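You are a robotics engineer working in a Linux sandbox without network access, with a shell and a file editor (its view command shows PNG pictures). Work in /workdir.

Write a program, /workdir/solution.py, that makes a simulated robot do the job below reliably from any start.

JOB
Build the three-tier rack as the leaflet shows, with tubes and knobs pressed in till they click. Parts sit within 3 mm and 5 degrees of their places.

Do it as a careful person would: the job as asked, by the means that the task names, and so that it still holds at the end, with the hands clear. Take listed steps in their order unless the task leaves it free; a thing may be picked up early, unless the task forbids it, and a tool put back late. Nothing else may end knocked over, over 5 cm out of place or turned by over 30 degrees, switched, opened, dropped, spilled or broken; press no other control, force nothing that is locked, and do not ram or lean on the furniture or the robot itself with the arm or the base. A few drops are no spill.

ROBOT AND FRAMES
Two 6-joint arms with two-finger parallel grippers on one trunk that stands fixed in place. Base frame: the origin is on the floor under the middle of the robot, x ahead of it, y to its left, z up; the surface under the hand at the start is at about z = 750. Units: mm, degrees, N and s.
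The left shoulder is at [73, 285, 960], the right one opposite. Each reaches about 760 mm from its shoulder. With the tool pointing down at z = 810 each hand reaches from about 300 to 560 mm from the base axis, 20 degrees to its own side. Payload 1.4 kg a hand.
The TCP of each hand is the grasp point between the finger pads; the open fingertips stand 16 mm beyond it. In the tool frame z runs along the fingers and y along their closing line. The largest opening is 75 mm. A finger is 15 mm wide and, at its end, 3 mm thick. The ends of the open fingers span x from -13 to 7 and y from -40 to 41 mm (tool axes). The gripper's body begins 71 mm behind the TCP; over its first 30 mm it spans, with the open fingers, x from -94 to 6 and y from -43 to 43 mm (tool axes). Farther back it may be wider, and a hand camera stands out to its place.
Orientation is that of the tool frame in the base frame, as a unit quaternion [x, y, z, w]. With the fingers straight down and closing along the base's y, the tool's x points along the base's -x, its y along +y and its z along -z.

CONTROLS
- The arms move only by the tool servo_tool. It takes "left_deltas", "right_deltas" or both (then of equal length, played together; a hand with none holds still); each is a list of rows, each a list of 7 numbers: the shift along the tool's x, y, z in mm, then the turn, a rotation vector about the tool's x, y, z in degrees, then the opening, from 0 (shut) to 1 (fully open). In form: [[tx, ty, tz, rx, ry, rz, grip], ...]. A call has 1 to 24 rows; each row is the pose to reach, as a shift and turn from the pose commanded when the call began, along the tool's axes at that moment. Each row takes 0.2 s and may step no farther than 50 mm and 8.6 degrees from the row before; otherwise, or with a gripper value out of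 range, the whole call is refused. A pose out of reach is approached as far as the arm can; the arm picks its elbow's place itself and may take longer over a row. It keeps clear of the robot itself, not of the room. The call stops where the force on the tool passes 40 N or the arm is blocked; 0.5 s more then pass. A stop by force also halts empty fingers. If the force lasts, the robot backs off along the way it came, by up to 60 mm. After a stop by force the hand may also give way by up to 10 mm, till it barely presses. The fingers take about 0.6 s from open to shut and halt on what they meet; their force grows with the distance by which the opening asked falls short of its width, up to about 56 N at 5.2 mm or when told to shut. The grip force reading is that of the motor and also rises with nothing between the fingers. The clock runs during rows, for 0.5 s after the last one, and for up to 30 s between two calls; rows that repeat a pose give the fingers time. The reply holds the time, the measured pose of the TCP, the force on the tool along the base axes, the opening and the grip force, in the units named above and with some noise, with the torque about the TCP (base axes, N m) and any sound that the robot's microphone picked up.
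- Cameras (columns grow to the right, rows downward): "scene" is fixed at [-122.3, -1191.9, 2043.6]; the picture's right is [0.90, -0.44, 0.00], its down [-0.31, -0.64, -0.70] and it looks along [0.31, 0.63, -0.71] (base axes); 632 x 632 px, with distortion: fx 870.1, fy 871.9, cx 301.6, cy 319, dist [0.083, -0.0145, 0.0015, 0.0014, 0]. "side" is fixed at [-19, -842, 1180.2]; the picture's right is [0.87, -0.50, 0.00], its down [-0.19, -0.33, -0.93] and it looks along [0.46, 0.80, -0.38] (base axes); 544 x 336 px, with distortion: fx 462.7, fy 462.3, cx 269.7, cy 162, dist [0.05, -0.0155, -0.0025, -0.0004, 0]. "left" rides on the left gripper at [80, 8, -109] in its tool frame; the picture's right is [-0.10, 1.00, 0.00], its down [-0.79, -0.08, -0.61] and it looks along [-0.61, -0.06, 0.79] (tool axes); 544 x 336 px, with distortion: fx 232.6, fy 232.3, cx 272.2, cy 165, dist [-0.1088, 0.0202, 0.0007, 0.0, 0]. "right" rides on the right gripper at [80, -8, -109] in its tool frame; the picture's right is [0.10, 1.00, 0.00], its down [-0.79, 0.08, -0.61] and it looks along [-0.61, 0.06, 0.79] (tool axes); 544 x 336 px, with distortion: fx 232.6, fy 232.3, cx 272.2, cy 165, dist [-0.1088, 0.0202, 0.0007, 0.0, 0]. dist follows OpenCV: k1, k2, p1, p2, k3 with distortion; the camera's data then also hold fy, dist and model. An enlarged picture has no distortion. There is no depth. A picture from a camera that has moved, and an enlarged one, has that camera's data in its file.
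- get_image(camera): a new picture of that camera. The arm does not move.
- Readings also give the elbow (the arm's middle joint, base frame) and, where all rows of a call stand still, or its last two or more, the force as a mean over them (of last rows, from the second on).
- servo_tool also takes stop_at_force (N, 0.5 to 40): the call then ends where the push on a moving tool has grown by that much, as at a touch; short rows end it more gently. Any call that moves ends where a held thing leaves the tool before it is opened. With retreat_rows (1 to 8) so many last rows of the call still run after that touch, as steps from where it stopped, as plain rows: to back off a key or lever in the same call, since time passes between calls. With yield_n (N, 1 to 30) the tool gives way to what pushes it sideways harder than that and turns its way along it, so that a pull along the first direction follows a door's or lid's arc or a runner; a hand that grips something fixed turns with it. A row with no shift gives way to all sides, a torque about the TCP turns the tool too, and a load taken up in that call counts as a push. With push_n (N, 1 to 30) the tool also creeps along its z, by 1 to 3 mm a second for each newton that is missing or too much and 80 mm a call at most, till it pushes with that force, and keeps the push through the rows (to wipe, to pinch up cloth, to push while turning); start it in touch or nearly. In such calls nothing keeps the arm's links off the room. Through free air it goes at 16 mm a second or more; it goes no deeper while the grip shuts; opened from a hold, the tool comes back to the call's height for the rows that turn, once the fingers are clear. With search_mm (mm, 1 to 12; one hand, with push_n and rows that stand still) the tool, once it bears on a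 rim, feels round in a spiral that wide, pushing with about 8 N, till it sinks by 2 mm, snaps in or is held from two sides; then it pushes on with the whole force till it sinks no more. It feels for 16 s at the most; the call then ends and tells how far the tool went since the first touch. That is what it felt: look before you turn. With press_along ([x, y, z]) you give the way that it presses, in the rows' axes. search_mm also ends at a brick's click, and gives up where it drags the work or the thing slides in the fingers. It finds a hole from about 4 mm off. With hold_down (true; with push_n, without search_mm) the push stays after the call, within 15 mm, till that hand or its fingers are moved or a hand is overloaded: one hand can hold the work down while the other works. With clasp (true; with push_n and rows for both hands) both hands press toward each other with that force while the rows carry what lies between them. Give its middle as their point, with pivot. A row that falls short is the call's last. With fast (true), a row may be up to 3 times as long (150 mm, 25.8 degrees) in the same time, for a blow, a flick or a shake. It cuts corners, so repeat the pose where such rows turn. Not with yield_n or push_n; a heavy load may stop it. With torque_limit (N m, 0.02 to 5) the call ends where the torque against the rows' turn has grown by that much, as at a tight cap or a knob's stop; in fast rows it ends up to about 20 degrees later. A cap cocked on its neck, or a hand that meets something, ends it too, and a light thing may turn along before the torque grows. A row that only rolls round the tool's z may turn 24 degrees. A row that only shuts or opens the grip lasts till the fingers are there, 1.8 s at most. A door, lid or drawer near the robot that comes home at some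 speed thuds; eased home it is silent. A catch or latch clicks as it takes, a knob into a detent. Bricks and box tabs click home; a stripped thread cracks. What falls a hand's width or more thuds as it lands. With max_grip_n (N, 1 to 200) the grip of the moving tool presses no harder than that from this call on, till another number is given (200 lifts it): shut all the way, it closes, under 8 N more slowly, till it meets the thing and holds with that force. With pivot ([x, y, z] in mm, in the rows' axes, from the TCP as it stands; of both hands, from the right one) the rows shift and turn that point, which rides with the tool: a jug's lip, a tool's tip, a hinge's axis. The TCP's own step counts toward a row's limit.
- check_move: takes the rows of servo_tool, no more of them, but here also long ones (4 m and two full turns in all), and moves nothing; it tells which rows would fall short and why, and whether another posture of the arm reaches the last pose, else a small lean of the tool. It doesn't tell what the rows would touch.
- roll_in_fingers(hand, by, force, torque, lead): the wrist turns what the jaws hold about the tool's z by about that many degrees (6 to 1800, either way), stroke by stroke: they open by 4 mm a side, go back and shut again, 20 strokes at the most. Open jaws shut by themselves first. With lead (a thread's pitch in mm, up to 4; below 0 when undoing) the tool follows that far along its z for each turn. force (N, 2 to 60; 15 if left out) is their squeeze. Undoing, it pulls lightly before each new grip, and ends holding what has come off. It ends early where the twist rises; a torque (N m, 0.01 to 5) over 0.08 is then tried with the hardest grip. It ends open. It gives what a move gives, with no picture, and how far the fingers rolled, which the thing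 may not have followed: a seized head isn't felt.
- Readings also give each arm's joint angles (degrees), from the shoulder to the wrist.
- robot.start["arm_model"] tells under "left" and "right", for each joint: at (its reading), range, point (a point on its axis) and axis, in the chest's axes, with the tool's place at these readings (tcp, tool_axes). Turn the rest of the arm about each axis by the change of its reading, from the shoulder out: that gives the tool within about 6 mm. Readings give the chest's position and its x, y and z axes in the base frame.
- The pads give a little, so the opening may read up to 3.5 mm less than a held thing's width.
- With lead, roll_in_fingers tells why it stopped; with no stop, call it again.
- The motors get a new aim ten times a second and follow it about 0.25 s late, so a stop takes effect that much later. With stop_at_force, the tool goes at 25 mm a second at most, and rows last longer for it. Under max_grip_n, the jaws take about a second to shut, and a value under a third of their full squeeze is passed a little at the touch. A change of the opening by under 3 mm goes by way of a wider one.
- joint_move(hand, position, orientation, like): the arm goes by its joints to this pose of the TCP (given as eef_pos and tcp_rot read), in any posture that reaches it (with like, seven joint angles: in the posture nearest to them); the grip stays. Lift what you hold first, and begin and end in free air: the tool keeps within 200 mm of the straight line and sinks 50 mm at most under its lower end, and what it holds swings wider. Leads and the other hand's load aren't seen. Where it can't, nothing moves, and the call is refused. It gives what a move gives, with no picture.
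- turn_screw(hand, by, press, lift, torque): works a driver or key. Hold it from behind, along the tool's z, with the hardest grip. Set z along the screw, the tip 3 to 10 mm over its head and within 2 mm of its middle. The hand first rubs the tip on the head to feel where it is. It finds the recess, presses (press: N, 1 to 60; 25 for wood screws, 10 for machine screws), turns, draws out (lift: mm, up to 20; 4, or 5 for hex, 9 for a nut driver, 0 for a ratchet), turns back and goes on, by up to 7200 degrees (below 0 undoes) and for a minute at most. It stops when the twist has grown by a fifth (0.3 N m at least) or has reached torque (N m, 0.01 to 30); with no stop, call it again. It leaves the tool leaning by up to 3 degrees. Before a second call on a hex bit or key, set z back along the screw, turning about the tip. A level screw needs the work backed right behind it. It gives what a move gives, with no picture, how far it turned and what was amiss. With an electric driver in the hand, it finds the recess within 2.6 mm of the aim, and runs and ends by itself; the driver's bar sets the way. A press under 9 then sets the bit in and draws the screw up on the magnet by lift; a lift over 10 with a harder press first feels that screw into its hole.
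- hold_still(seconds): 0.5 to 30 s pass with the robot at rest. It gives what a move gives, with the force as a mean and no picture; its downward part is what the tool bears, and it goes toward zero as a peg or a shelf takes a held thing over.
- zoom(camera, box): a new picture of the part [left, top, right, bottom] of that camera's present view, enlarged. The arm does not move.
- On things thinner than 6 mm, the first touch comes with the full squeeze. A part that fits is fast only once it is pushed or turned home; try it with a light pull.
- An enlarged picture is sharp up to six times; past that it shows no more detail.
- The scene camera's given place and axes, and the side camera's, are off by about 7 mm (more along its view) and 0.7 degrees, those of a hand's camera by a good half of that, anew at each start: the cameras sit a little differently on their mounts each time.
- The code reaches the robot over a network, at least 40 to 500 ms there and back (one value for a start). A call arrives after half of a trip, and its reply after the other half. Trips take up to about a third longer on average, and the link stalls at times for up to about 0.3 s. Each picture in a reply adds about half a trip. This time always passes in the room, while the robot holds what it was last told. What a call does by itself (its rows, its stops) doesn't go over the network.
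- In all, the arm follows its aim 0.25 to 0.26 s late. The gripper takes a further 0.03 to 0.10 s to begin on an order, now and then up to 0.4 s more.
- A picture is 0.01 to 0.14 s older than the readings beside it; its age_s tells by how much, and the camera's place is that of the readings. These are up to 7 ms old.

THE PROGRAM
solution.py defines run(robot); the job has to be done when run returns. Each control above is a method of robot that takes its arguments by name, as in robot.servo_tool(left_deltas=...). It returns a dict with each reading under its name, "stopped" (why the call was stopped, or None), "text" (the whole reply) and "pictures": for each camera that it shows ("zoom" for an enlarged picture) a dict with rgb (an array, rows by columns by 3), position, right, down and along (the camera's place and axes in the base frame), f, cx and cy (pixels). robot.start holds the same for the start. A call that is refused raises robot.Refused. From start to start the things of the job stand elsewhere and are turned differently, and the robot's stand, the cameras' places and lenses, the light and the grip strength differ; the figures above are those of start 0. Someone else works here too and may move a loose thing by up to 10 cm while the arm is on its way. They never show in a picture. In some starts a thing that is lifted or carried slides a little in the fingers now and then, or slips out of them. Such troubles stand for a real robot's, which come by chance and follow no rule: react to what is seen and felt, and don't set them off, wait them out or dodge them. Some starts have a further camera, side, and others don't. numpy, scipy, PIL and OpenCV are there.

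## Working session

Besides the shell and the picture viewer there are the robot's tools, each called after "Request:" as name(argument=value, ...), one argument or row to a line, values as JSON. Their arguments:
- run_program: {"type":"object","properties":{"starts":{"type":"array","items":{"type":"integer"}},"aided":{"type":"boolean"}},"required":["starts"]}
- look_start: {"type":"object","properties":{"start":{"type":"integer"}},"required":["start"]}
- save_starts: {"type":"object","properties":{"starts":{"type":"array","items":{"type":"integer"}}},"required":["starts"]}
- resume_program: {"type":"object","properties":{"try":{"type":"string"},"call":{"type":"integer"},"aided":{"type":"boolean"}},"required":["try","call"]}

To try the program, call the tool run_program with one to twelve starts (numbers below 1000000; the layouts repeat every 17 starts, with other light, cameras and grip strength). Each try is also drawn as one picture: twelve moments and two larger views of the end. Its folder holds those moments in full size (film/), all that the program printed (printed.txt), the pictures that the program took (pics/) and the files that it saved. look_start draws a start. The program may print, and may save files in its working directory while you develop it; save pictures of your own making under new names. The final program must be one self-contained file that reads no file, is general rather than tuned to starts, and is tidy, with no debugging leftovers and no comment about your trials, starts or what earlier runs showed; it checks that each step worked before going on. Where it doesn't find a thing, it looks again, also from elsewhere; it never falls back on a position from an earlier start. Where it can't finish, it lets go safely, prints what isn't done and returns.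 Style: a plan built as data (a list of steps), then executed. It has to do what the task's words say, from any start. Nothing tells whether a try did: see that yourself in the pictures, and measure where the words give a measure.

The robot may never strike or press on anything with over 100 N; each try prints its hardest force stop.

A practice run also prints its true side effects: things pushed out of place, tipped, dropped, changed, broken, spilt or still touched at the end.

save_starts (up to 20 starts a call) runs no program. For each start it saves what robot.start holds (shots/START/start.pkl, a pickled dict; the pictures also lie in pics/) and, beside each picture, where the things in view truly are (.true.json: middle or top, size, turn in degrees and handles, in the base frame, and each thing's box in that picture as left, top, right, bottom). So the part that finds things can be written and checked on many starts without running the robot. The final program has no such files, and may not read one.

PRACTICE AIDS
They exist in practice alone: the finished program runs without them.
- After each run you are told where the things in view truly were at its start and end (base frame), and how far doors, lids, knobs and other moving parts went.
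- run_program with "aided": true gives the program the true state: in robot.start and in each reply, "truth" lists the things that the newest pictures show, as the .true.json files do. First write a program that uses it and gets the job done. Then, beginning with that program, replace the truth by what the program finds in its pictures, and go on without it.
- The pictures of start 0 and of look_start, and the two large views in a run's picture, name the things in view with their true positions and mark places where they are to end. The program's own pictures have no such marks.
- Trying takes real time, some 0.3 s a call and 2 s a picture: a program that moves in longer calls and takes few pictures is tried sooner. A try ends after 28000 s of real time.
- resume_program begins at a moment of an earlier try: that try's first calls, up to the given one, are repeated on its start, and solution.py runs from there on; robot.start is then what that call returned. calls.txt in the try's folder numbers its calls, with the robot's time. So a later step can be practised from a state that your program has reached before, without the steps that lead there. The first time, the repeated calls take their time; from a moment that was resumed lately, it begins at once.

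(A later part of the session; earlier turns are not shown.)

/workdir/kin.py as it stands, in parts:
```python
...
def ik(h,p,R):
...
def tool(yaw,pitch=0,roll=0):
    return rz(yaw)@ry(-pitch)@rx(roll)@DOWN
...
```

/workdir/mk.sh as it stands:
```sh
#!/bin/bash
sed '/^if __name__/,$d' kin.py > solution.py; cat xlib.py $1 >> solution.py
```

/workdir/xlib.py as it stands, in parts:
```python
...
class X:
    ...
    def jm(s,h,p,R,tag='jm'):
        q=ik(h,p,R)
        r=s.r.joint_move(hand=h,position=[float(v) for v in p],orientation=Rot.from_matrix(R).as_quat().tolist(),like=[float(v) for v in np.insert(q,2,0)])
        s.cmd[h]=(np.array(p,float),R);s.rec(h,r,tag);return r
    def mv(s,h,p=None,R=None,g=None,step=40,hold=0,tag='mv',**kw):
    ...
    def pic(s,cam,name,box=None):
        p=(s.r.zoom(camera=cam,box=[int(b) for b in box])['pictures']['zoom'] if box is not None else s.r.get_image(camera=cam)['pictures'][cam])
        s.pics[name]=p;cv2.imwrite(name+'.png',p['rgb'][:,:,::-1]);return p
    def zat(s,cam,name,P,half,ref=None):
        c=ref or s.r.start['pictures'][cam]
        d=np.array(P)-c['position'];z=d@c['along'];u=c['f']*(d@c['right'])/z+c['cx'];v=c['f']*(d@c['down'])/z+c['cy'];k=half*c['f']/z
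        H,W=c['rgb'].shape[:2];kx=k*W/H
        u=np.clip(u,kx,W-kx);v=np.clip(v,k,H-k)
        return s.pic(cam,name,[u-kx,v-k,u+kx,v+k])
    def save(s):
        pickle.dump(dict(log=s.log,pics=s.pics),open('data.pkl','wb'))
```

Request:
run_program(
  starts=[13],
  aided=true,
)

```text
start 13: the program ran to its end; ended at 145 s after 154 calls; force stops 0; side effects: none; picture: runs/005_start13/film.png
truly, at the start (base frame, mm): green bottom tray middle [354.0, -37.0, 773.0], turned -178.0 degrees; pink middle tray middle [534.0, 339.0, 777.0], turned -92.0 degrees; cream top tray middle [394.0, 344.0, 777.0], turned -92.0 degrees; hanging cup middle [278.0, 79.0, 774.0], turned -92.0 degrees; hanging cup middle [545.0, -5.0, 774.0], turned 34.0 degrees; tray divider middle [345.0, -180.0, 781.0], turned -90.0 degrees; tray divider middle [345.0, -250.0, 781.0], turned -90.0 degrees; tray divider middle [345.0, -320.0, 781.0], turned -90.0 degrees; rack tube middle [560.0, -166.0, 808.0], turned 90.0 degrees; rack tube middle [560.0, -222.0, 808.0], turned 90.0 degrees; rack tube middle [560.0, -278.0, 808.0], turned 90.0 degrees; rack tube middle [560.0, -334.0, 808.0], turned 90.0 degrees; rack tube middle [505.0, -166.0, 808.0], turned 90.0 degrees; rack tube middle [505.0, -222.0, 808.0], turned 90.0 degrees; rack tube middle [505.0, -278.0, 808.0], turned 90.0 degrees; rack tube middle [505.0, -334.0, 808.0], turned 90.0 degrees
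truly, at the end (base frame, mm): green bottom tray middle [354.0, -37.0, 773.0], turned -178.0 degrees; pink middle tray middle [534.0, 339.0, 777.0], turned -92.0 degrees; cream top tray middle [394.0, 344.0, 777.0], turned -92.0 degrees; hanging cup middle [278.0, 79.0, 774.0], turned -92.0 degrees; hanging cup middle [545.0, -5.0, 774.0], turned 34.0 degrees; tray divider middle [345.0, -180.0, 781.0], turned -90.0 degrees; tray divider middle [345.0, -250.0, 781.0], turned -90.0 degrees; tray divider middle [345.0, -320.0, 781.0], turned -90.0 degrees; rack tube middle [560.0, -166.0, 808.0], turned 90.0 degrees; rack tube middle [560.0, -222.0, 808.0], turned 90.0 degrees; rack tube middle [560.0, -278.0, 808.0], turned 90.0 degrees; rack tube middle [560.0, -334.0, 808.0], turned 90.0 degrees; rack tube middle [505.0, -166.0, 808.0], turned 90.0 degrees; rack tube middle [505.0, -222.0, 808.0], turned 90.0 degrees; rack tube middle [505.0, -278.0, 808.0], turned 90.0 degrees; rack tube middle [505.0, -334.0, 808.0], turned 90.0 degrees
[{'name': 'green bottom tray', 'centre': [354.0, -37.0, 773.0], 'size': [194.0, 110.0, 46.0], 'yaw': -178.0, 'tilt': 0, 'foot_top_z': [750.0, 796.0]}, {'name': 'pink middle tray', 'centre': [534.0, 339.0, 777.0], 'size': [194.0, 110.0, 38.0], 'yaw': -92.0, 'tilt': 0, 'foot_top_z': [758.0, 796.0]}] ['stopped', 'text', 'time_s', 'left_eef_pos', 'left_tcp_rot', 'left_force', 'left_wrist_torque', 'left_opening', 'left_grasp_force', 'left_joint angles', 'left_elbow', 'right_eef_pos', 'right_tcp_rot', 'right_force', 'right_wrist_torque', 'right_opening', 'right_grasp_force', 'right_joint angles', 'right_elbow', 'chest position', 'chest axes', 'truth', 'pictures', 'arm_model']
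```

```bash
cd /workdir; cat > mont.py <<'E'
import sys,cv2,numpy as np,glob,os
# usage: mont.py out cols width files...
out,cols,w=sys.argv[1],int(sys.argv[2]),int(sys.argv[3]);ims=[]
for f in sys.argv[4:]:
    im=cv2.imread(f);im=cv2.resize(im,(w,round(im.shape[0]*w/im.shape[1])),interpolation=cv2.INTER_AREA)
    g=float(os.environ.get('G',1))
    if g!=1: im=(255*(im/255.)**g).astype(np.uint8)
    cv2.putText(im,os.path.basename(f)[:-4],(4,14),0,.45,(0,255,255),1);ims.append(im)
rows=[]
for i in range(0,len(ims),cols):
    r=ims[i:i+cols];H=max(a.shape[0] for a in r)
    r=[np.pad(a,((0,H-a.shape[0]),(0,0),(0,0))) for a in r];r+=[r[0]*0]*(cols-len(r));rows.append(np.hstack(r))
cv2.imwrite(out,np.vstack(rows))
E
R=$(ls -d runs/* | tail -1); G=0.6 python3 mont.py v/a.png 4 450 $R/g?.png $R/gz?.png $R/h?.png $R/hz?.png
```

```text
(no output)
```

View /workdir/v/a.png

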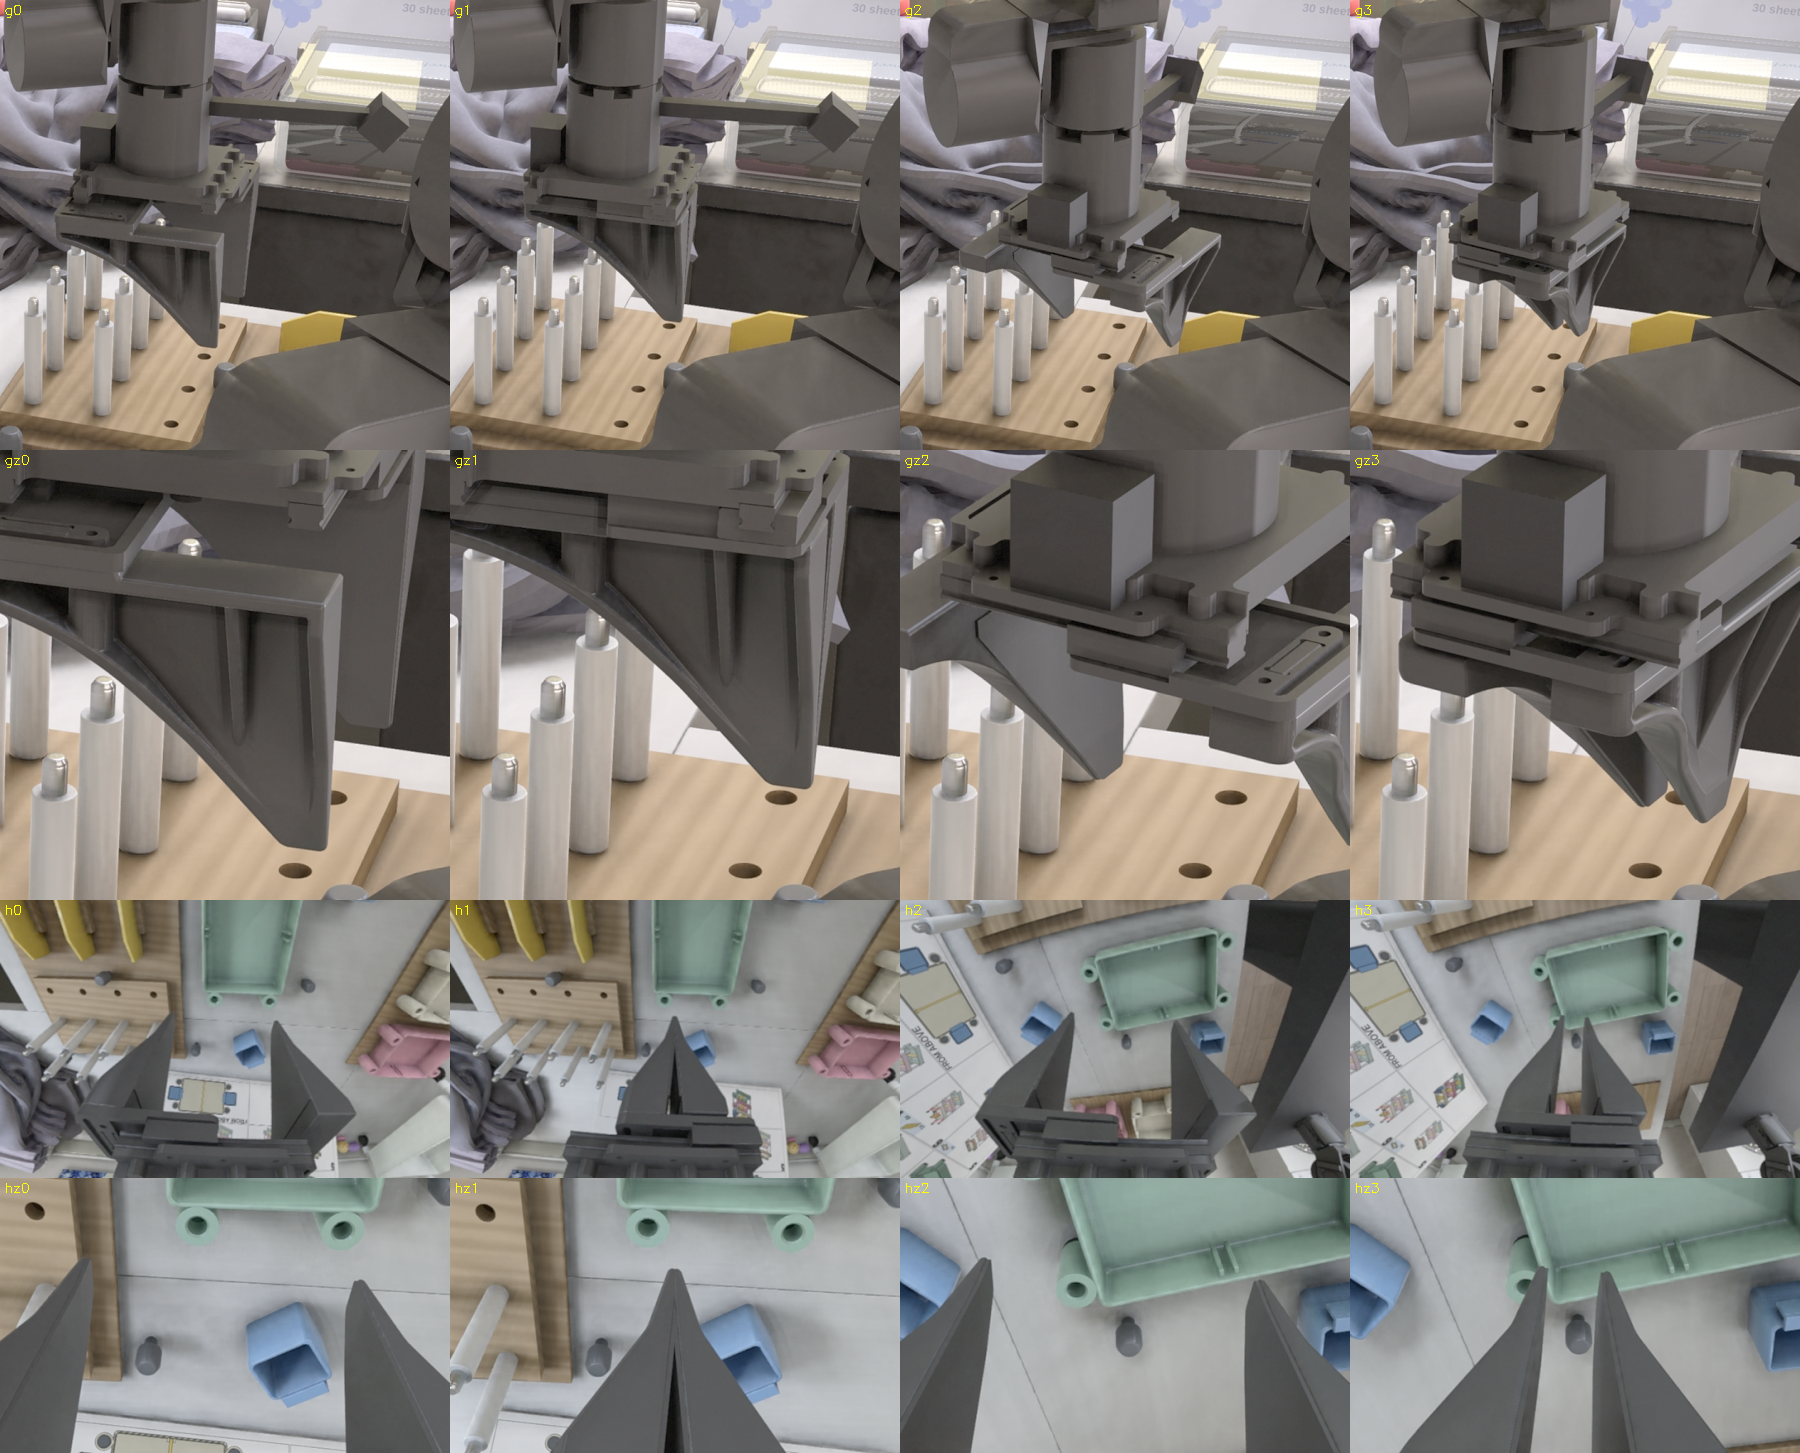

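```bash
cd /workdir; cat > an1.py <<'E'
import pickle,sys
from kin import *
np.set_printoptions(precision=2,suppress=True,linewidth=200,sign=' ')
d=pickle.load(open(sys.argv[1]+'/data.pkl','rb'))
prev={};prevc={}
for e in d['log'][:42]:
    h=e['h'];r=e['r']
    p=np.array(r[h+'_eef_pos']);R=Rot.from_quat(r[h+'_tcp_rot']).as_matrix()
    q=np.array(r[h+'_joint angles'])[[0,1,3,4,5,6]];qc=ik(h,*e['cmd'])
    print(h[0],e['tag'][:2],'%.1f'%r['time_s'],'dc',np.round(qc-prevc.get(h,qc),1),'err',q-qc,'p',np.round(p-e['cmd'][0],1),'F',r[h+'_force'])
    prevc[h]=qc
E
python3 an1.py runs/005_start13; ls -la --time-style=full-iso runs/005_start13 | head -8
```

```text
l jm 1.9 dc [ 0.  0.  0.  0.  0.  0.] err [ 0.11  0.76 -0.84  0.29  0.07  0.04] p [ 1.9  1.6  0.6] F [2.4, 1.4, 1.6]
r mv 4.1 dc [ 0.  0.  0.  0.  0.  0.] err [-0.21 -1.36  1.97 -1.21 -0.4  -0.41] p [-0.9 -1.4  1.5] F [-4.5, -3.8, -1.1]
r mv 6.4 dc [ 0.  0.  0.  0.  0.  0.] err [-0.21 -1.16  1.77 -1.01 -0.4  -0.51] p [-1.4 -1.5  1.4] F [-3.9, -2.3, -1.5]
r mv 11.2 dc [  6.8  -0.6   1.1  -0.4   0.  -68.2] err [-0.2   0.96 -0.6   0.33 -0.1   0.2 ] p [ 0.4 -0.7 -4.3] F [5.0, 4.5, 1.3]
r mv 13.5 dc [ 0.  0.  0.  0.  0.  0.] err [-0.1   0.76 -0.4   0.03 -0.1   0.1 ] p [ 0.9  0.5 -4.1] F [4.3, 3.6, 0.1]
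r jm 15.4 dc [ -3.7 -24.9  37.1 -25.8  25.2  96.6] err [ 0.21  0.81 -0.7   0.31 -0.63 -0.58] p [-0.9  3.1 -2.5] F [6.0, 4.3, 2.3]
r mv 16.3 dc [ 3.1  2.  -4.7  3.1  4.3  4.2] err [-0.28 -0.6   0.47 -0.39 -0.52 -0.3 ] p [-0.3 -1.1  1.2] F [-2.7, -3.6, -0.9]
r mv 17.1 dc [-1.8 -3.   5.4 -2.7  3.4 -1.5] err [ 0.66  0.92 -0.6   0.71 -0.4   0.61] p [-2.9  5.1 -4. ] F [3.6, 4.9, 1.3]
r ho 18.6 dc [ 0.  0.  0.  0.  0.  0.] err [ 0.56  0.72 -0.3   0.61 -0.4   0.51] p [-2.8  4.  -3.6] F [2.5, 3.2, 0.5]
r mv 19.4 dc [ 0.1  0.9 -2.3  2.7 -0.4  0.8] err [ 0.38 -0.15  0.56 -0.01 -0.11  0.  ] p [-3.5  1.1 -2.2] F [-3.6, -3.0, -2.3]
r mv 20.2 dc [ 0.7  0.7 -0.8  0.4  1.1  1. ] err [ 0.   -0.74  0.96 -0.44 -0.67 -0.48] p [-3.3 -0.5 -0.4] F [-2.8, -2.5, -1.1]
r ho 21.8 dc [ 0.  0.  0.  0.  0.  0.] err [ 0.   -0.74  0.96 -0.44 -0.67 -0.48] p [-3.3 -0.4 -0.3] F [-1.9, -1.6, -1.6]
r mv 22.6 dc [-0.2 -0.   0.1 -0.1 -0.1 -0.3] err [ 0.2  -0.59  0.66 -0.16 -0.47 -0.09] p [-3.1  0.7 -0. ] F [-2.4, -1.2, -1.1]
r mv 23.3 dc [-0.3  0.2 -0.4  0.4 -0.4  0.1] err [ 0.29 -0.8   0.93 -0.55 -0.2  -0.22] p [-2.7  0.5  0.3] F [-2.9, -2.5, -1.5]
r mv 24.1 dc [ 0.   0.3 -0.6 -0.  -0.1 -0.4] err [ 0.17 -0.58  0.59 -0.22 -0.12  0.19] p [-2.1  0.5  1.3] F [-2.9, -2.1, -0.1]
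r mv 24.9 dc [ 0.   0.2 -0.4  0.1  0.1  0. ] err [ 0.13 -0.59  0.52 -0.11 -0.19  0.15] p [-2.1  0.   0.8] F [-3.0, -2.5, -0.9]
r jm 26.1 dc [  6.5 -35.4  36.  -13.5 -20.4 -39.1] err [-0.23  0.98 -0.86  0.7   0.58  0.63] p [ 2.2 -1.1 -0. ] F [2.1, 1.0, 1.5]
r mv 27.1 dc [ 0.5  1.5 -1.1  5.2 -0.1  2. ] err [-0.24 -0.35  0.56 -0.31  0.32 -0.46] p [ 0.8 -2.6 -1. ] F [-1.1, -3.9, -2.6]
r mv 27.9 dc [-3.4 -0.7 -3.9  4.2 -2.6  3.2] err [ 0.27  0.38  0.91 -0.59  0.42 -0.68] p [-0.5 -1.5 -5.2] F [-2.0, -0.3, -3.4]
r ho 29.4 dc [ 0.  0.  0.  0.  0.  0.] err [ 0.07  0.28  0.81 -0.59  0.42 -0.68] p [-0.3 -1.7 -5. ] F [-1.6, 0.6, -1.8]
r mv 30.2 dc [ 0.1  1.7 -2.3  2.2 -0.1  1.2] err [ 0.04 -0.24  0.65 -0.57  0.36 -0.33] p [ 0.3 -1.2 -1.9] F [-1.6, -1.7, -2.7]
r mv 31.0 dc [ 0.1 -0.7  0.6 -0.6 -1.   1. ] err [-0.1   0.35  0.07  0.03  0.43 -0.32] p [ 0.8 -1.8 -2.2] F [-0.1, 0.3, -0.3]
r ho 32.6 dc [ 0.  0.  0.  0.  0.  0.] err [-0.1   0.35  0.07  0.03  0.43 -0.32] p [ 0.8 -1.9 -2.2] F [0.0, -0.3, -0.2]
r mv 33.4 dc [-0.4 -0.3  0.6 -0.4 -0.4 -0.6] err [ 0.06  0.62 -0.38  0.39  0.36  0.17] p [ 0.8 -0.1 -0.7] F [0.5, 2.5, 2.1]
r mv 34.1 dc [ 0.4 -0.2  0.2 -0.3 -0.   0.6] err [-0.02  0.67 -0.62  0.52  0.49 -0.14] p [ 1.2 -1.1 -0.1] F [2.0, 0.4, 1.3]
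r mv 34.9 dc [ 0.5  0.1 -0.1 -0.1  0.6  0.7] err [-0.48  0.56 -0.52  0.39 -0.09 -0.31] p [ 1.4 -1.5  0.1] F [2.3, 0.3, 1.2]
r mv 35.7 dc [ 0.1  0.3 -0.2  0.1  0.1  0.2] err [-0.48  0.25 -0.27  0.25 -0.2  -0.45] p [ 0.7 -1.6  0.1] F [1.6, 1.1, 1.0]
r jm 36.9 dc [-34.  -12.6  -1.8  12.2   4.7  -2. ] err [ 0.53  0.4   0.68 -0.55 -0.34  0.17] p [ 0.2  3.1 -3.9] F [-1.6, -0.6, -3.0]
r mv 37.6 dc [-2.5 -2.1  1.  -2.  -3.8 -5.1] err [ 0.31  0.36 -0.3   0.39  0.51  0.35] p [-0.1 -0.2  0.2] F [-0.5, 0.7, -0.5]
r mv 38.4 dc [ 0.9  4.7 -6.3  3.7 -1.7  1.6] err [-0.43 -0.27  0.66 -0.52  0.29 -0.51] p [-0.3 -2.5 -2.3] F [-1.9, -1.0, -3.9]
r ho 40.0 dc [ 0.  0.  0.  0.  0.  0.] err [-0.33 -0.27  0.66 -0.42  0.29 -0.51] p [-0.3 -2.5 -2. ] F [-1.6, -1.5, -2.0]
r mv 40.8 dc [ 1.1 -0.9  1.1  0.3  1.5  1. ] err [-0.09  0.45 -0.43 -0.42 -0.23 -0.01] p [ 3.8  0.7  1.1] F [2.0, -0.9, 1.4]
r mv 41.5 dc [-1.4  0.  -0.4  1.2 -0.9 -1.2] err [ 0.24  0.22  0.01 -0.38  0.13  0.3 ] p [ 1.7  0.6 -0.1] F [0.4, 2.0, 0.5]
r ho 43.1 dc [ 0.  0.  0.  0.  0.  0.] err [ 0.24  0.22  0.01 -0.38  0.23  0.3 ] p [ 1.7  0.5 -0.1] F [0.4, 1.7, -0.8]
r mv 43.9 dc [ 1.   0.7 -0.8  0.5  0.9  0.7] err [-0.18 -0.53  0.81 -0.61 -0.13  0.01] p [-0.5 -0.4 -1.7] F [-0.6, -1.1, -0.8]
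r mv 44.7 dc [ 0.1  0.1 -0.2  0.1  0.1  0.6] err [-0.29 -0.32  0.86 -0.57 -0.27 -0.38] p [-1.1 -0.4 -2.9] F [-0.3, -0.7, -2.5]
r mv 45.5 dc [-0.2  0.1 -0.3  0.3  0.1 -0. ] err [-0.28 -0.38  1.2  -0.78 -0.43 -0.46] p [-1.   0.1 -4. ] F [-1.0, -0.4, -2.8]
r mv 46.3 dc [-0.  -0.1  0.3 -0.1  0.   0.1] err [-0.18 -0.26  0.73 -0.43 -0.35 -0.3 ] p [-0.9  0.4 -2.2] F [-0.6, -1.2, -2.6]
r jm 47.4 dc [-15.9  29.1 -13.1 -29.6 -18.2 -41.1] err [ 0.12 -0.6   0.59  0.6   0.28  0.07] p [-4.8  1.  -0.7] F [-3.8, 1.7, -2.7]
r mv 48.2 dc [ 1.2  3.1 -3.9  1.9 -2.   0.9] err [-0.25 -0.58  0.96 -0.94  0.54 -0.3 ] p [-0.9 -3.5 -1. ] F [-5.4, 1.3, -2.8]
r mv 49.0 dc [-0.7 -0.8 -1.7  1.5  3.8 -2.7] err [ 0.11  0.25  0.44 -0.18 -0.49 -0.07] p [-0.4  2.2 -4. ] F [-3.9, 1.2, -3.0]
r ho 50.6 dc [ 0.  0.  0.  0.  0.  0.] err [ 0.01  0.25  0.44 -0.18 -0.49  0.03] p [-0.4  2.  -3.8] F [-1.8, 0.4, -2.6]
total 21348
drwxr-xr-x 4 agent agent     4096 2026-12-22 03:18:24.066497613 +0000 .
drwxr-xr-x 6 agent agent     4096 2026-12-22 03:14:50.810507190 +0000 ..
-rw-r--r-- 1 agent agent     3240 1970-01-01 00:00:00.000000000 +0000 calls.txt
-rw-r--r-- 1 agent agent 14551812 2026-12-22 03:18:09.634498261 +0000 data.pkl
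drwxr-xr-x 2 agent agent     4096 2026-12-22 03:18:24.054497614 +0000 film
-rw-r--r-- 1 agent agent  1281115 1970-01-01 00:00:00.000000000 +0000 film.png
-rw-r--r-- 1 agent agent   527860 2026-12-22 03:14:57.614506885 +0000 g0.png
```

```bash
cd /workdir; cat > e2.py <<'E'
def run(robot):
    x=X(robot);np.set_printoptions(precision=2,suppress=True,linewidth=160)
    t0=time.time()
    def T(s):print(s,round(time.time()-t0,1),x.last['time_s'])
    tr=robot.start['truth'];g=lambda n:[t for t in tr if n in t['name']]
    x.jm('left',[150,560,1000],tool(60,10))
    x.jm('right',[150,-560,1000],tool(-60,10));T('parked')
    x.pic('scene','scene');T('scene')
    for n in('green','pink','cream'):x.zat('scene',n,g(n)[0]['centre'],115)
    for i,t in enumerate(g('cup')):x.zat('scene',f'cup{i}',t['centre'],60)
    x.zat('scene','div',g('divider')[1]['centre'],80);T('zooms')
    tubes=sorted([t['centre'] for t in g('tube')],key=lambda c:(round(c[0]/30),-c[1]))
    c=np.array(tubes[0]);x.zat('scene','tube',c,70)
    a=np.degrees(np.arctan2(c[1]+300,c[0]-60));R=tool(a,22)
    x.jm('right',c+[0,0,130],R);x.mv('right',c+[0,0,70],R,.5);x.pic('right','t0');x.pic('right','t0z',[150,10,400,165]);T('hand')
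    x.mv('right',c+[0,0,22],R);x.pic('right','t1z',[150,10,400,165]);x.zat('scene','tube1',c+[0,0,20],70)
    r=x.mv('right',g=0);print(r['text']);x.pic('right','t2z',[150,10,400,165]);T('grip')
    r=x.mv('right',c+[0,0,110],R,step=15);x.pic('right','t3z',[150,10,400,165]);x.zat('scene','tube2',c+[0,0,85],70)
    T('lift')
    c=np.array(g('green')[0]['centre']);a=np.degrees(np.arctan2(c[1]+300,c[0]-60))
    for i,(dx,dy,dz,da,pi) in enumerate([(0,0,170,0,22),(0,0,130,0,22),(10,0,130,0,22),(0,0,130,0,22),(0,10,130,0,22),(0,0,130,0,22),(0,0,130,30,22),(0,0,130,-30,22),(0,0,130,0,35),(-60,0,130,0,5),(0,0,250,0,30)]):
        x.mv('right',c+[dx,dy,dz],tool(a+da,pi));x.pic('right',f'v{i}')
    T('views')
    x.save()
E
./mk.sh e2.py
```

```text
(no output)
```

Request:
run_program(
  starts=[4,12,13],
  aided=true,
)

```text
start 4: the program ran to its end; ended at 29 s after 44 calls; force stops 0; side effects: rack tube4 is still touched; picture: runs/006_start4/film.png
truly, at the start (base frame, mm): green bottom tray middle [504.0, -7.0, 773.0], turned -71.0 degrees; pink middle tray middle [590.0, 317.0, 777.0], turned -6.0 degrees; cream top tray middle [400.0, 265.0, 777.0], turned -90.0 degrees; hanging cup middle [356.0, 41.0, 774.0], turned 42.0 degrees; hanging cup middle [248.0, 165.0, 780.0], turned 61.0 degrees; tray divider middle [345.0, -230.0, 781.0], turned -90.0 degrees; tray divider middle [345.0, -300.0, 781.0], turned -90.0 degrees; tray divider middle [345.0, -370.0, 781.0], turned -90.0 degrees; rack tube middle [560.0, -216.0, 808.0], turned 90.0 degrees; rack tube middle [560.0, -272.0, 808.0], turned 90.0 degrees; rack tube middle [560.0, -328.0, 808.0], turned 90.0 degrees; rack tube middle [560.0, -384.0, 808.0], turned 90.0 degrees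; rack tube middle [505.0, -216.0, 808.0], turned 90.0 degrees; rack tube middle [505.0, -272.0, 808.0], turned 90.0 degrees; rack tube middle [505.0, -328.0, 808.0], turned 90.0 degrees; rack tube middle [505.0, -384.0, 808.0], turned 90.0 degrees
truly, at the end (base frame, mm): green bottom tray middle [504.0, -7.0, 773.0], turned -71.0 degrees; pink middle tray middle [590.0, 317.0, 777.0], turned -6.0 degrees; cream top tray middle [400.0, 265.0, 777.0], turned -90.0 degrees; hanging cup middle [356.0, 41.0, 774.0], turned 42.0 degrees; hanging cup middle [248.0, 165.0, 780.0], turned 61.0 degrees; tray divider middle [345.0, -230.0, 781.0], turned -90.0 degrees; tray divider middle [345.0, -300.0, 781.0], turned -90.0 degrees; tray divider middle [345.0, -370.0, 781.0], turned -90.0 degrees; rack tube middle [560.0, -216.0, 808.0], turned 90.0 degrees; rack tube middle [560.0, -272.0, 808.0], turned 90.0 degrees; rack tube middle [560.0, -328.0, 808.0], turned 90.0 degrees; rack tube middle [560.0, -384.0, 808.0], turned 90.0 degrees; rack tube middle [501.0, -7.0, 986.0], turned 113.0 degrees; rack tube middle [505.0, -272.0, 808.0], turned 90.0 degrees; rack tube middle [505.0, -328.0, 808.0], turned 90.0 degrees; rack tube middle [505.0, -384.0, 808.0], turned 90.0 degrees
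parked 3.3 3.8
scene 5.1 3.8
zooms 12.3 3.8
hand 18.3 8.2
time_s: 10.7
left_eef_pos: [149.9, 561.0, 999.2]
left_tcp_rot: [-0.498, 0.863, 0.045, 0.07]
left_force: [0.8, 2.7, 1.4]
left_mean force: [1.61, 1.99, 1.11]
left_wrist_torque: [0.04, 0.0, 0.04]
left_opening: 74.9
left_grasp_force: 0.0
left_joint angles: [-70.1, 1.7, 0.0, 97.6, 71.2, 88.8, -10.0]
left_elbow: [68.7, 325.7, 1224.8]
right_eef_pos: [506.1, -215.5, 835.5]
right_tcp_rot: [-0.093, 0.976, 0.016, 0.195]
right_force: [0.5, -0.1, 2.2]
right_mean force: [1.56, 0.14, 2.1]
right_wrist_torque: [0.0, 0.1, -0.01]
right_opening: 12.5
right_grasp_force: 51.0
right_joint angles: [10.8, 35.1, 0.0, 92.5, 29.8, 90.2, -0.1]
right_elbow: [229.7, -264.9, 1176.7]
right joints allow a turn about the tool's z of: [120.0, -120.0]
chest position: [0.0, 0.2, 960.0]
chest axes: [[1.0, 0.0, 0.0], [0.0, 1.0, 0.0], [0.0, 0.0, 1.0]]
grip 24.6 10.7
lift 30.2 12.7
views 65.5 29.3

start 12: the program ran to its end; ended at 41 s after 44 calls; force stops 0; side effects: rack tube4 is still touched; picture: runs/006_start12/film.png
truly, at the start (base frame, mm): green bottom tray middle [305.0, 123.0, 773.0], turned -49.0 degrees; pink middle tray middle [493.0, 409.0, 777.0], turned -92.0 degrees; cream top tray middle [353.0, 415.0, 777.0], turned -92.0 degrees; hanging cup middle [205.0, 453.0, 780.0], turned -141.0 degrees; hanging cup middle [470.0, 224.0, 774.0], turned -57.0 degrees; tray divider middle [295.0, -80.0, 781.0], turned -90.0 degrees; tray divider middle [295.0, -150.0, 781.0], turned -90.0 degrees; tray divider middle [295.0, -220.0, 781.0], turned -90.0 degrees; rack tube middle [510.0, -66.0, 808.0], turned 90.0 degrees; rack tube middle [510.0, -122.0, 808.0], turned 90.0 degrees; rack tube middle [510.0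, -178.0, 808.0], turned 90.0 degrees; rack tube middle [510.0, -234.0, 808.0], turned 90.0 degrees; rack tube middle [455.0, -66.0, 808.0], turned 90.0 degrees; rack tube middle [455.0, -122.0, 808.0], turned 90.0 degrees; rack tube middle [455.0, -178.0, 808.0], turned 90.0 degrees; rack tube middle [455.0, -234.0, 808.0], turned 90.0 degrees
truly, at the end (base frame, mm): green bottom tray middle [305.0, 123.0, 773.0], turned -49.0 degrees; pink middle tray middle [493.0, 409.0, 777.0], turned -92.0 degrees; cream top tray middle [353.0, 415.0, 777.0], turned -92.0 degrees; hanging cup middle [205.0, 453.0, 780.0], turned -141.0 degrees; hanging cup middle [470.0, 224.0, 774.0], turned -57.0 degrees; tray divider middle [295.0, -80.0, 781.0], turned -90.0 degrees; tray divider middle [295.0, -150.0, 781.0], turned -90.0 degrees; tray divider middle [295.0, -220.0, 781.0], turned -90.0 degrees; rack tube middle [510.0, -66.0, 808.0], turned 90.0 degrees; rack tube middle [510.0, -122.0, 808.0], turned 90.0 degrees; rack tube middle [510.0, -178.0, 808.0], turned 90.0 degrees; rack tube middle [510.0, -234.0, 808.0], turned 90.0 degrees; rack tube middle [298.0, 133.0, 985.0], turned 119.0 degrees; rack tube middle [455.0, -122.0, 808.0], turned 90.0 degrees; rack tube middle [455.0, -178.0, 808.0], turned 90.0 degrees; rack tube middle [455.0, -234.0, 808.0], turned 90.0 degrees
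parked 3.1 3.4
scene 4.9 3.4
zooms 13.9 3.4
hand 21.4 10.7
time_s: 15.1
left_eef_pos: [149.9, 561.0, 998.4]
left_tcp_rot: [-0.498, 0.863, 0.045, 0.072]
left_force: [0.6, 1.6, 1.0]
left_mean force: [1.09, 2.41, 1.28]
left_wrist_torque: [-0.03, 0.02, 0.0]
left_opening: 75.1
left_grasp_force: 0.0
left_joint angles: [-70.2, 1.5, 0.0, 97.9, 70.9, 88.7, -10.1]
left_elbow: [69.2, 324.3, 1224.5]
right_eef_pos: [456.2, -65.3, 836.2]
right_tcp_rot: [-0.26, 0.945, 0.051, 0.191]
right_force: [1.0, 1.0, 2.5]
right_mean force: [1.47, 0.84, 2.11]
right_wrist_torque: [-0.05, 0.09, -0.01]
right_opening: 12.6
right_grasp_force: 51.8
right_joint angles: [30.7, 36.2, 0.0, 90.6, 30.5, 90.1, -0.1]
right_elbow: [209.3, -206.9, 1173.4]
right joints allow a turn about the tool's z of: [120.0, -120.0]
chest position: [-0.1, 0.1, 960.3]
chest axes: [[1.0, 0.0, 0.0], [0.0, 1.0, 0.0], [0.0, 0.0, 1.0]]
grip 28.9 15.1
lift 35.7 17.5
views 78.2 40.1

start 13: the program ran to its end; ended at 28 s after 44 calls; force stops 0; side effects: rack tube4 is still touched; picture: runs/006_start13/film.png
truly, at the start (base frame, mm): green bottom tray middle [354.0, -37.0, 773.0], turned -178.0 degrees; pink middle tray middle [534.0, 339.0, 777.0], turned -92.0 degrees; cream top tray middle [394.0, 344.0, 777.0], turned -92.0 degrees; hanging cup middle [278.0, 79.0, 774.0], turned -92.0 degrees; hanging cup middle [545.0, -5.0, 774.0], turned 34.0 degrees; tray divider middle [345.0, -180.0, 781.0], turned -90.0 degrees; tray divider middle [345.0, -250.0, 781.0], turned -90.0 degrees; tray divider middle [345.0, -320.0, 781.0], turned -90.0 degrees; rack tube middle [560.0, -166.0, 808.0], turned 90.0 degrees; rack tube middle [560.0, -222.0, 808.0], turned 90.0 degrees; rack tube middle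 [560.0, -278.0, 808.0], turned 90.0 degrees; rack tube middle [560.0, -334.0, 808.0], turned 90.0 degrees; rack tube middle [505.0, -166.0, 808.0], turned 90.0 degrees; rack tube middle [505.0, -222.0, 808.0], turned 90.0 degrees; rack tube middle [505.0, -278.0, 808.0], turned 90.0 degrees; rack tube middle [505.0, -334.0, 808.0], turned 90.0 degrees
truly, at the end (base frame, mm): green bottom tray middle [354.0, -37.0, 773.0], turned -178.0 degrees; pink middle tray middle [534.0, 339.0, 777.0], turned -92.0 degrees; cream top tray middle [394.0, 344.0, 777.0], turned -92.0 degrees; hanging cup middle [278.0, 79.0, 774.0], turned -92.0 degrees; hanging cup middle [545.0, -5.0, 774.0], turned 34.0 degrees; tray divider middle [345.0, -180.0, 781.0], turned -90.0 degrees; tray divider middle [345.0, -250.0, 781.0], turned -90.0 degrees; tray divider middle [345.0, -320.0, 781.0], turned -90.0 degrees; rack tube middle [560.0, -166.0, 808.0], turned 90.0 degrees; rack tube middle [560.0, -222.0, 808.0], turned 90.0 degrees; rack tube middle [560.0, -278.0, 808.0], turned 90.0 degrees; rack tube middle [560.0, -334.0, 808.0], turned 90.0 degrees; rack tube middle [352.0, -38.0, 983.0], turned 115.0 degrees; rack tube middle [505.0, -222.0, 808.0], turned 90.0 degrees; rack tube middle [505.0, -278.0, 808.0], turned 90.0 degrees; rack tube middle [505.0, -334.0, 808.0], turned 90.0 degrees
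parked 3.6 3.8
scene 5.4 3.8
zooms 12.4 3.8
hand 17.9 7.7
time_s: 10.2
left_eef_pos: [150.1, 560.9, 999.1]
left_tcp_rot: [-0.499, 0.863, 0.043, 0.072]
left_force: [0.5, 2.2, 1.5]
left_mean force: [1.27, 2.14, 1.45]
left_wrist_torque: [-0.02, 0.04, 0.03]
left_opening: 74.7
left_grasp_force: 0.0
left_joint angles: [-70.3, 1.6, 0.0, 97.7, 71.2, 88.4, -10.1]
left_elbow: [68.5, 325.3, 1227.0]
right_eef_pos: [505.5, -165.2, 835.9]
right_tcp_rot: [-0.144, 0.97, 0.031, 0.194]
right_force: [-1.4, -1.6, 2.5]
right_mean force: [-2.35, -0.93, 1.72]
right_wrist_torque: [0.0, 0.0, 0.03]
right_opening: 12.8
right_grasp_force: 53.9
right_joint angles: [16.8, 37.3, 0.0, 88.7, 31.3, 89.8, 0.0]
right_elbow: [231.9, -245.5, 1169.3]
right joints allow a turn about the tool's z of: [120.0, -120.0]
chest position: [0.1, -0.1, 959.9]
chest axes: [[1.0, 0.0, 0.0], [0.0, 1.0, 0.0], [0.0, 0.0, 1.0]]
grip 23.7 10.2
lift 28.9 12.1
views 63.5 27.8
```

```bash
cd /workdir; for R in $(ls -d runs/* | tail -3); do echo $R; stat -c '%y %n' $R/scene.png $R/data.pkl; grep -E '^(parked|scene|zooms|hand|grip|lift|views|STOP|right_op|right_gr)' $R/printed.txt | tr '\n' ';'; echo; done
```

```text
runs/006_start12
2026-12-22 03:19:49.366493783 +0000 runs/006_start12/scene.png
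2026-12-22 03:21:02.706490489 +0000 runs/006_start12/data.pkl
parked 3.1 3.4;scene 4.9 3.4;zooms 13.9 3.4;hand 21.4 10.7;right_opening: 12.6;right_grasp_force: 51.8;grip 28.9 15.1;lift 35.7 17.5;views 78.2 40.1;
runs/006_start13
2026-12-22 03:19:49.350919594 +0000 runs/006_start13/scene.png
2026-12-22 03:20:47.498491172 +0000 runs/006_start13/data.pkl
parked 3.6 3.8;scene 5.4 3.8;zooms 12.4 3.8;hand 17.9 7.7;right_opening: 12.8;right_grasp_force: 53.9;grip 23.7 10.2;lift 28.9 12.1;views 63.5 27.8;
runs/006_start4
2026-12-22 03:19:48.630493816 +0000 runs/006_start4/scene.png
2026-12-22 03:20:49.110491099 +0000 runs/006_start4/data.pkl
parked 3.3 3.8;scene 5.1 3.8;zooms 12.3 3.8;hand 18.3 8.2;right_opening: 12.5;right_grasp_force: 51.0;grip 24.6 10.7;lift 30.2 12.7;views 65.5 29.3;
```

```bash
cd /workdir; A=runs/006_start4;B=runs/006_start12; G=0.6 python3 mont.py v/a.png 4 470 $A/div.png $A/tube2.png $A/cup0.png $B/cup1.png $A/t0z.png $A/t1z.png $A/t2z.png $A/t3z.png $A/t0.png $A/v0.png $A/v1.png $B/v1.png
```

```text
(no output)
```

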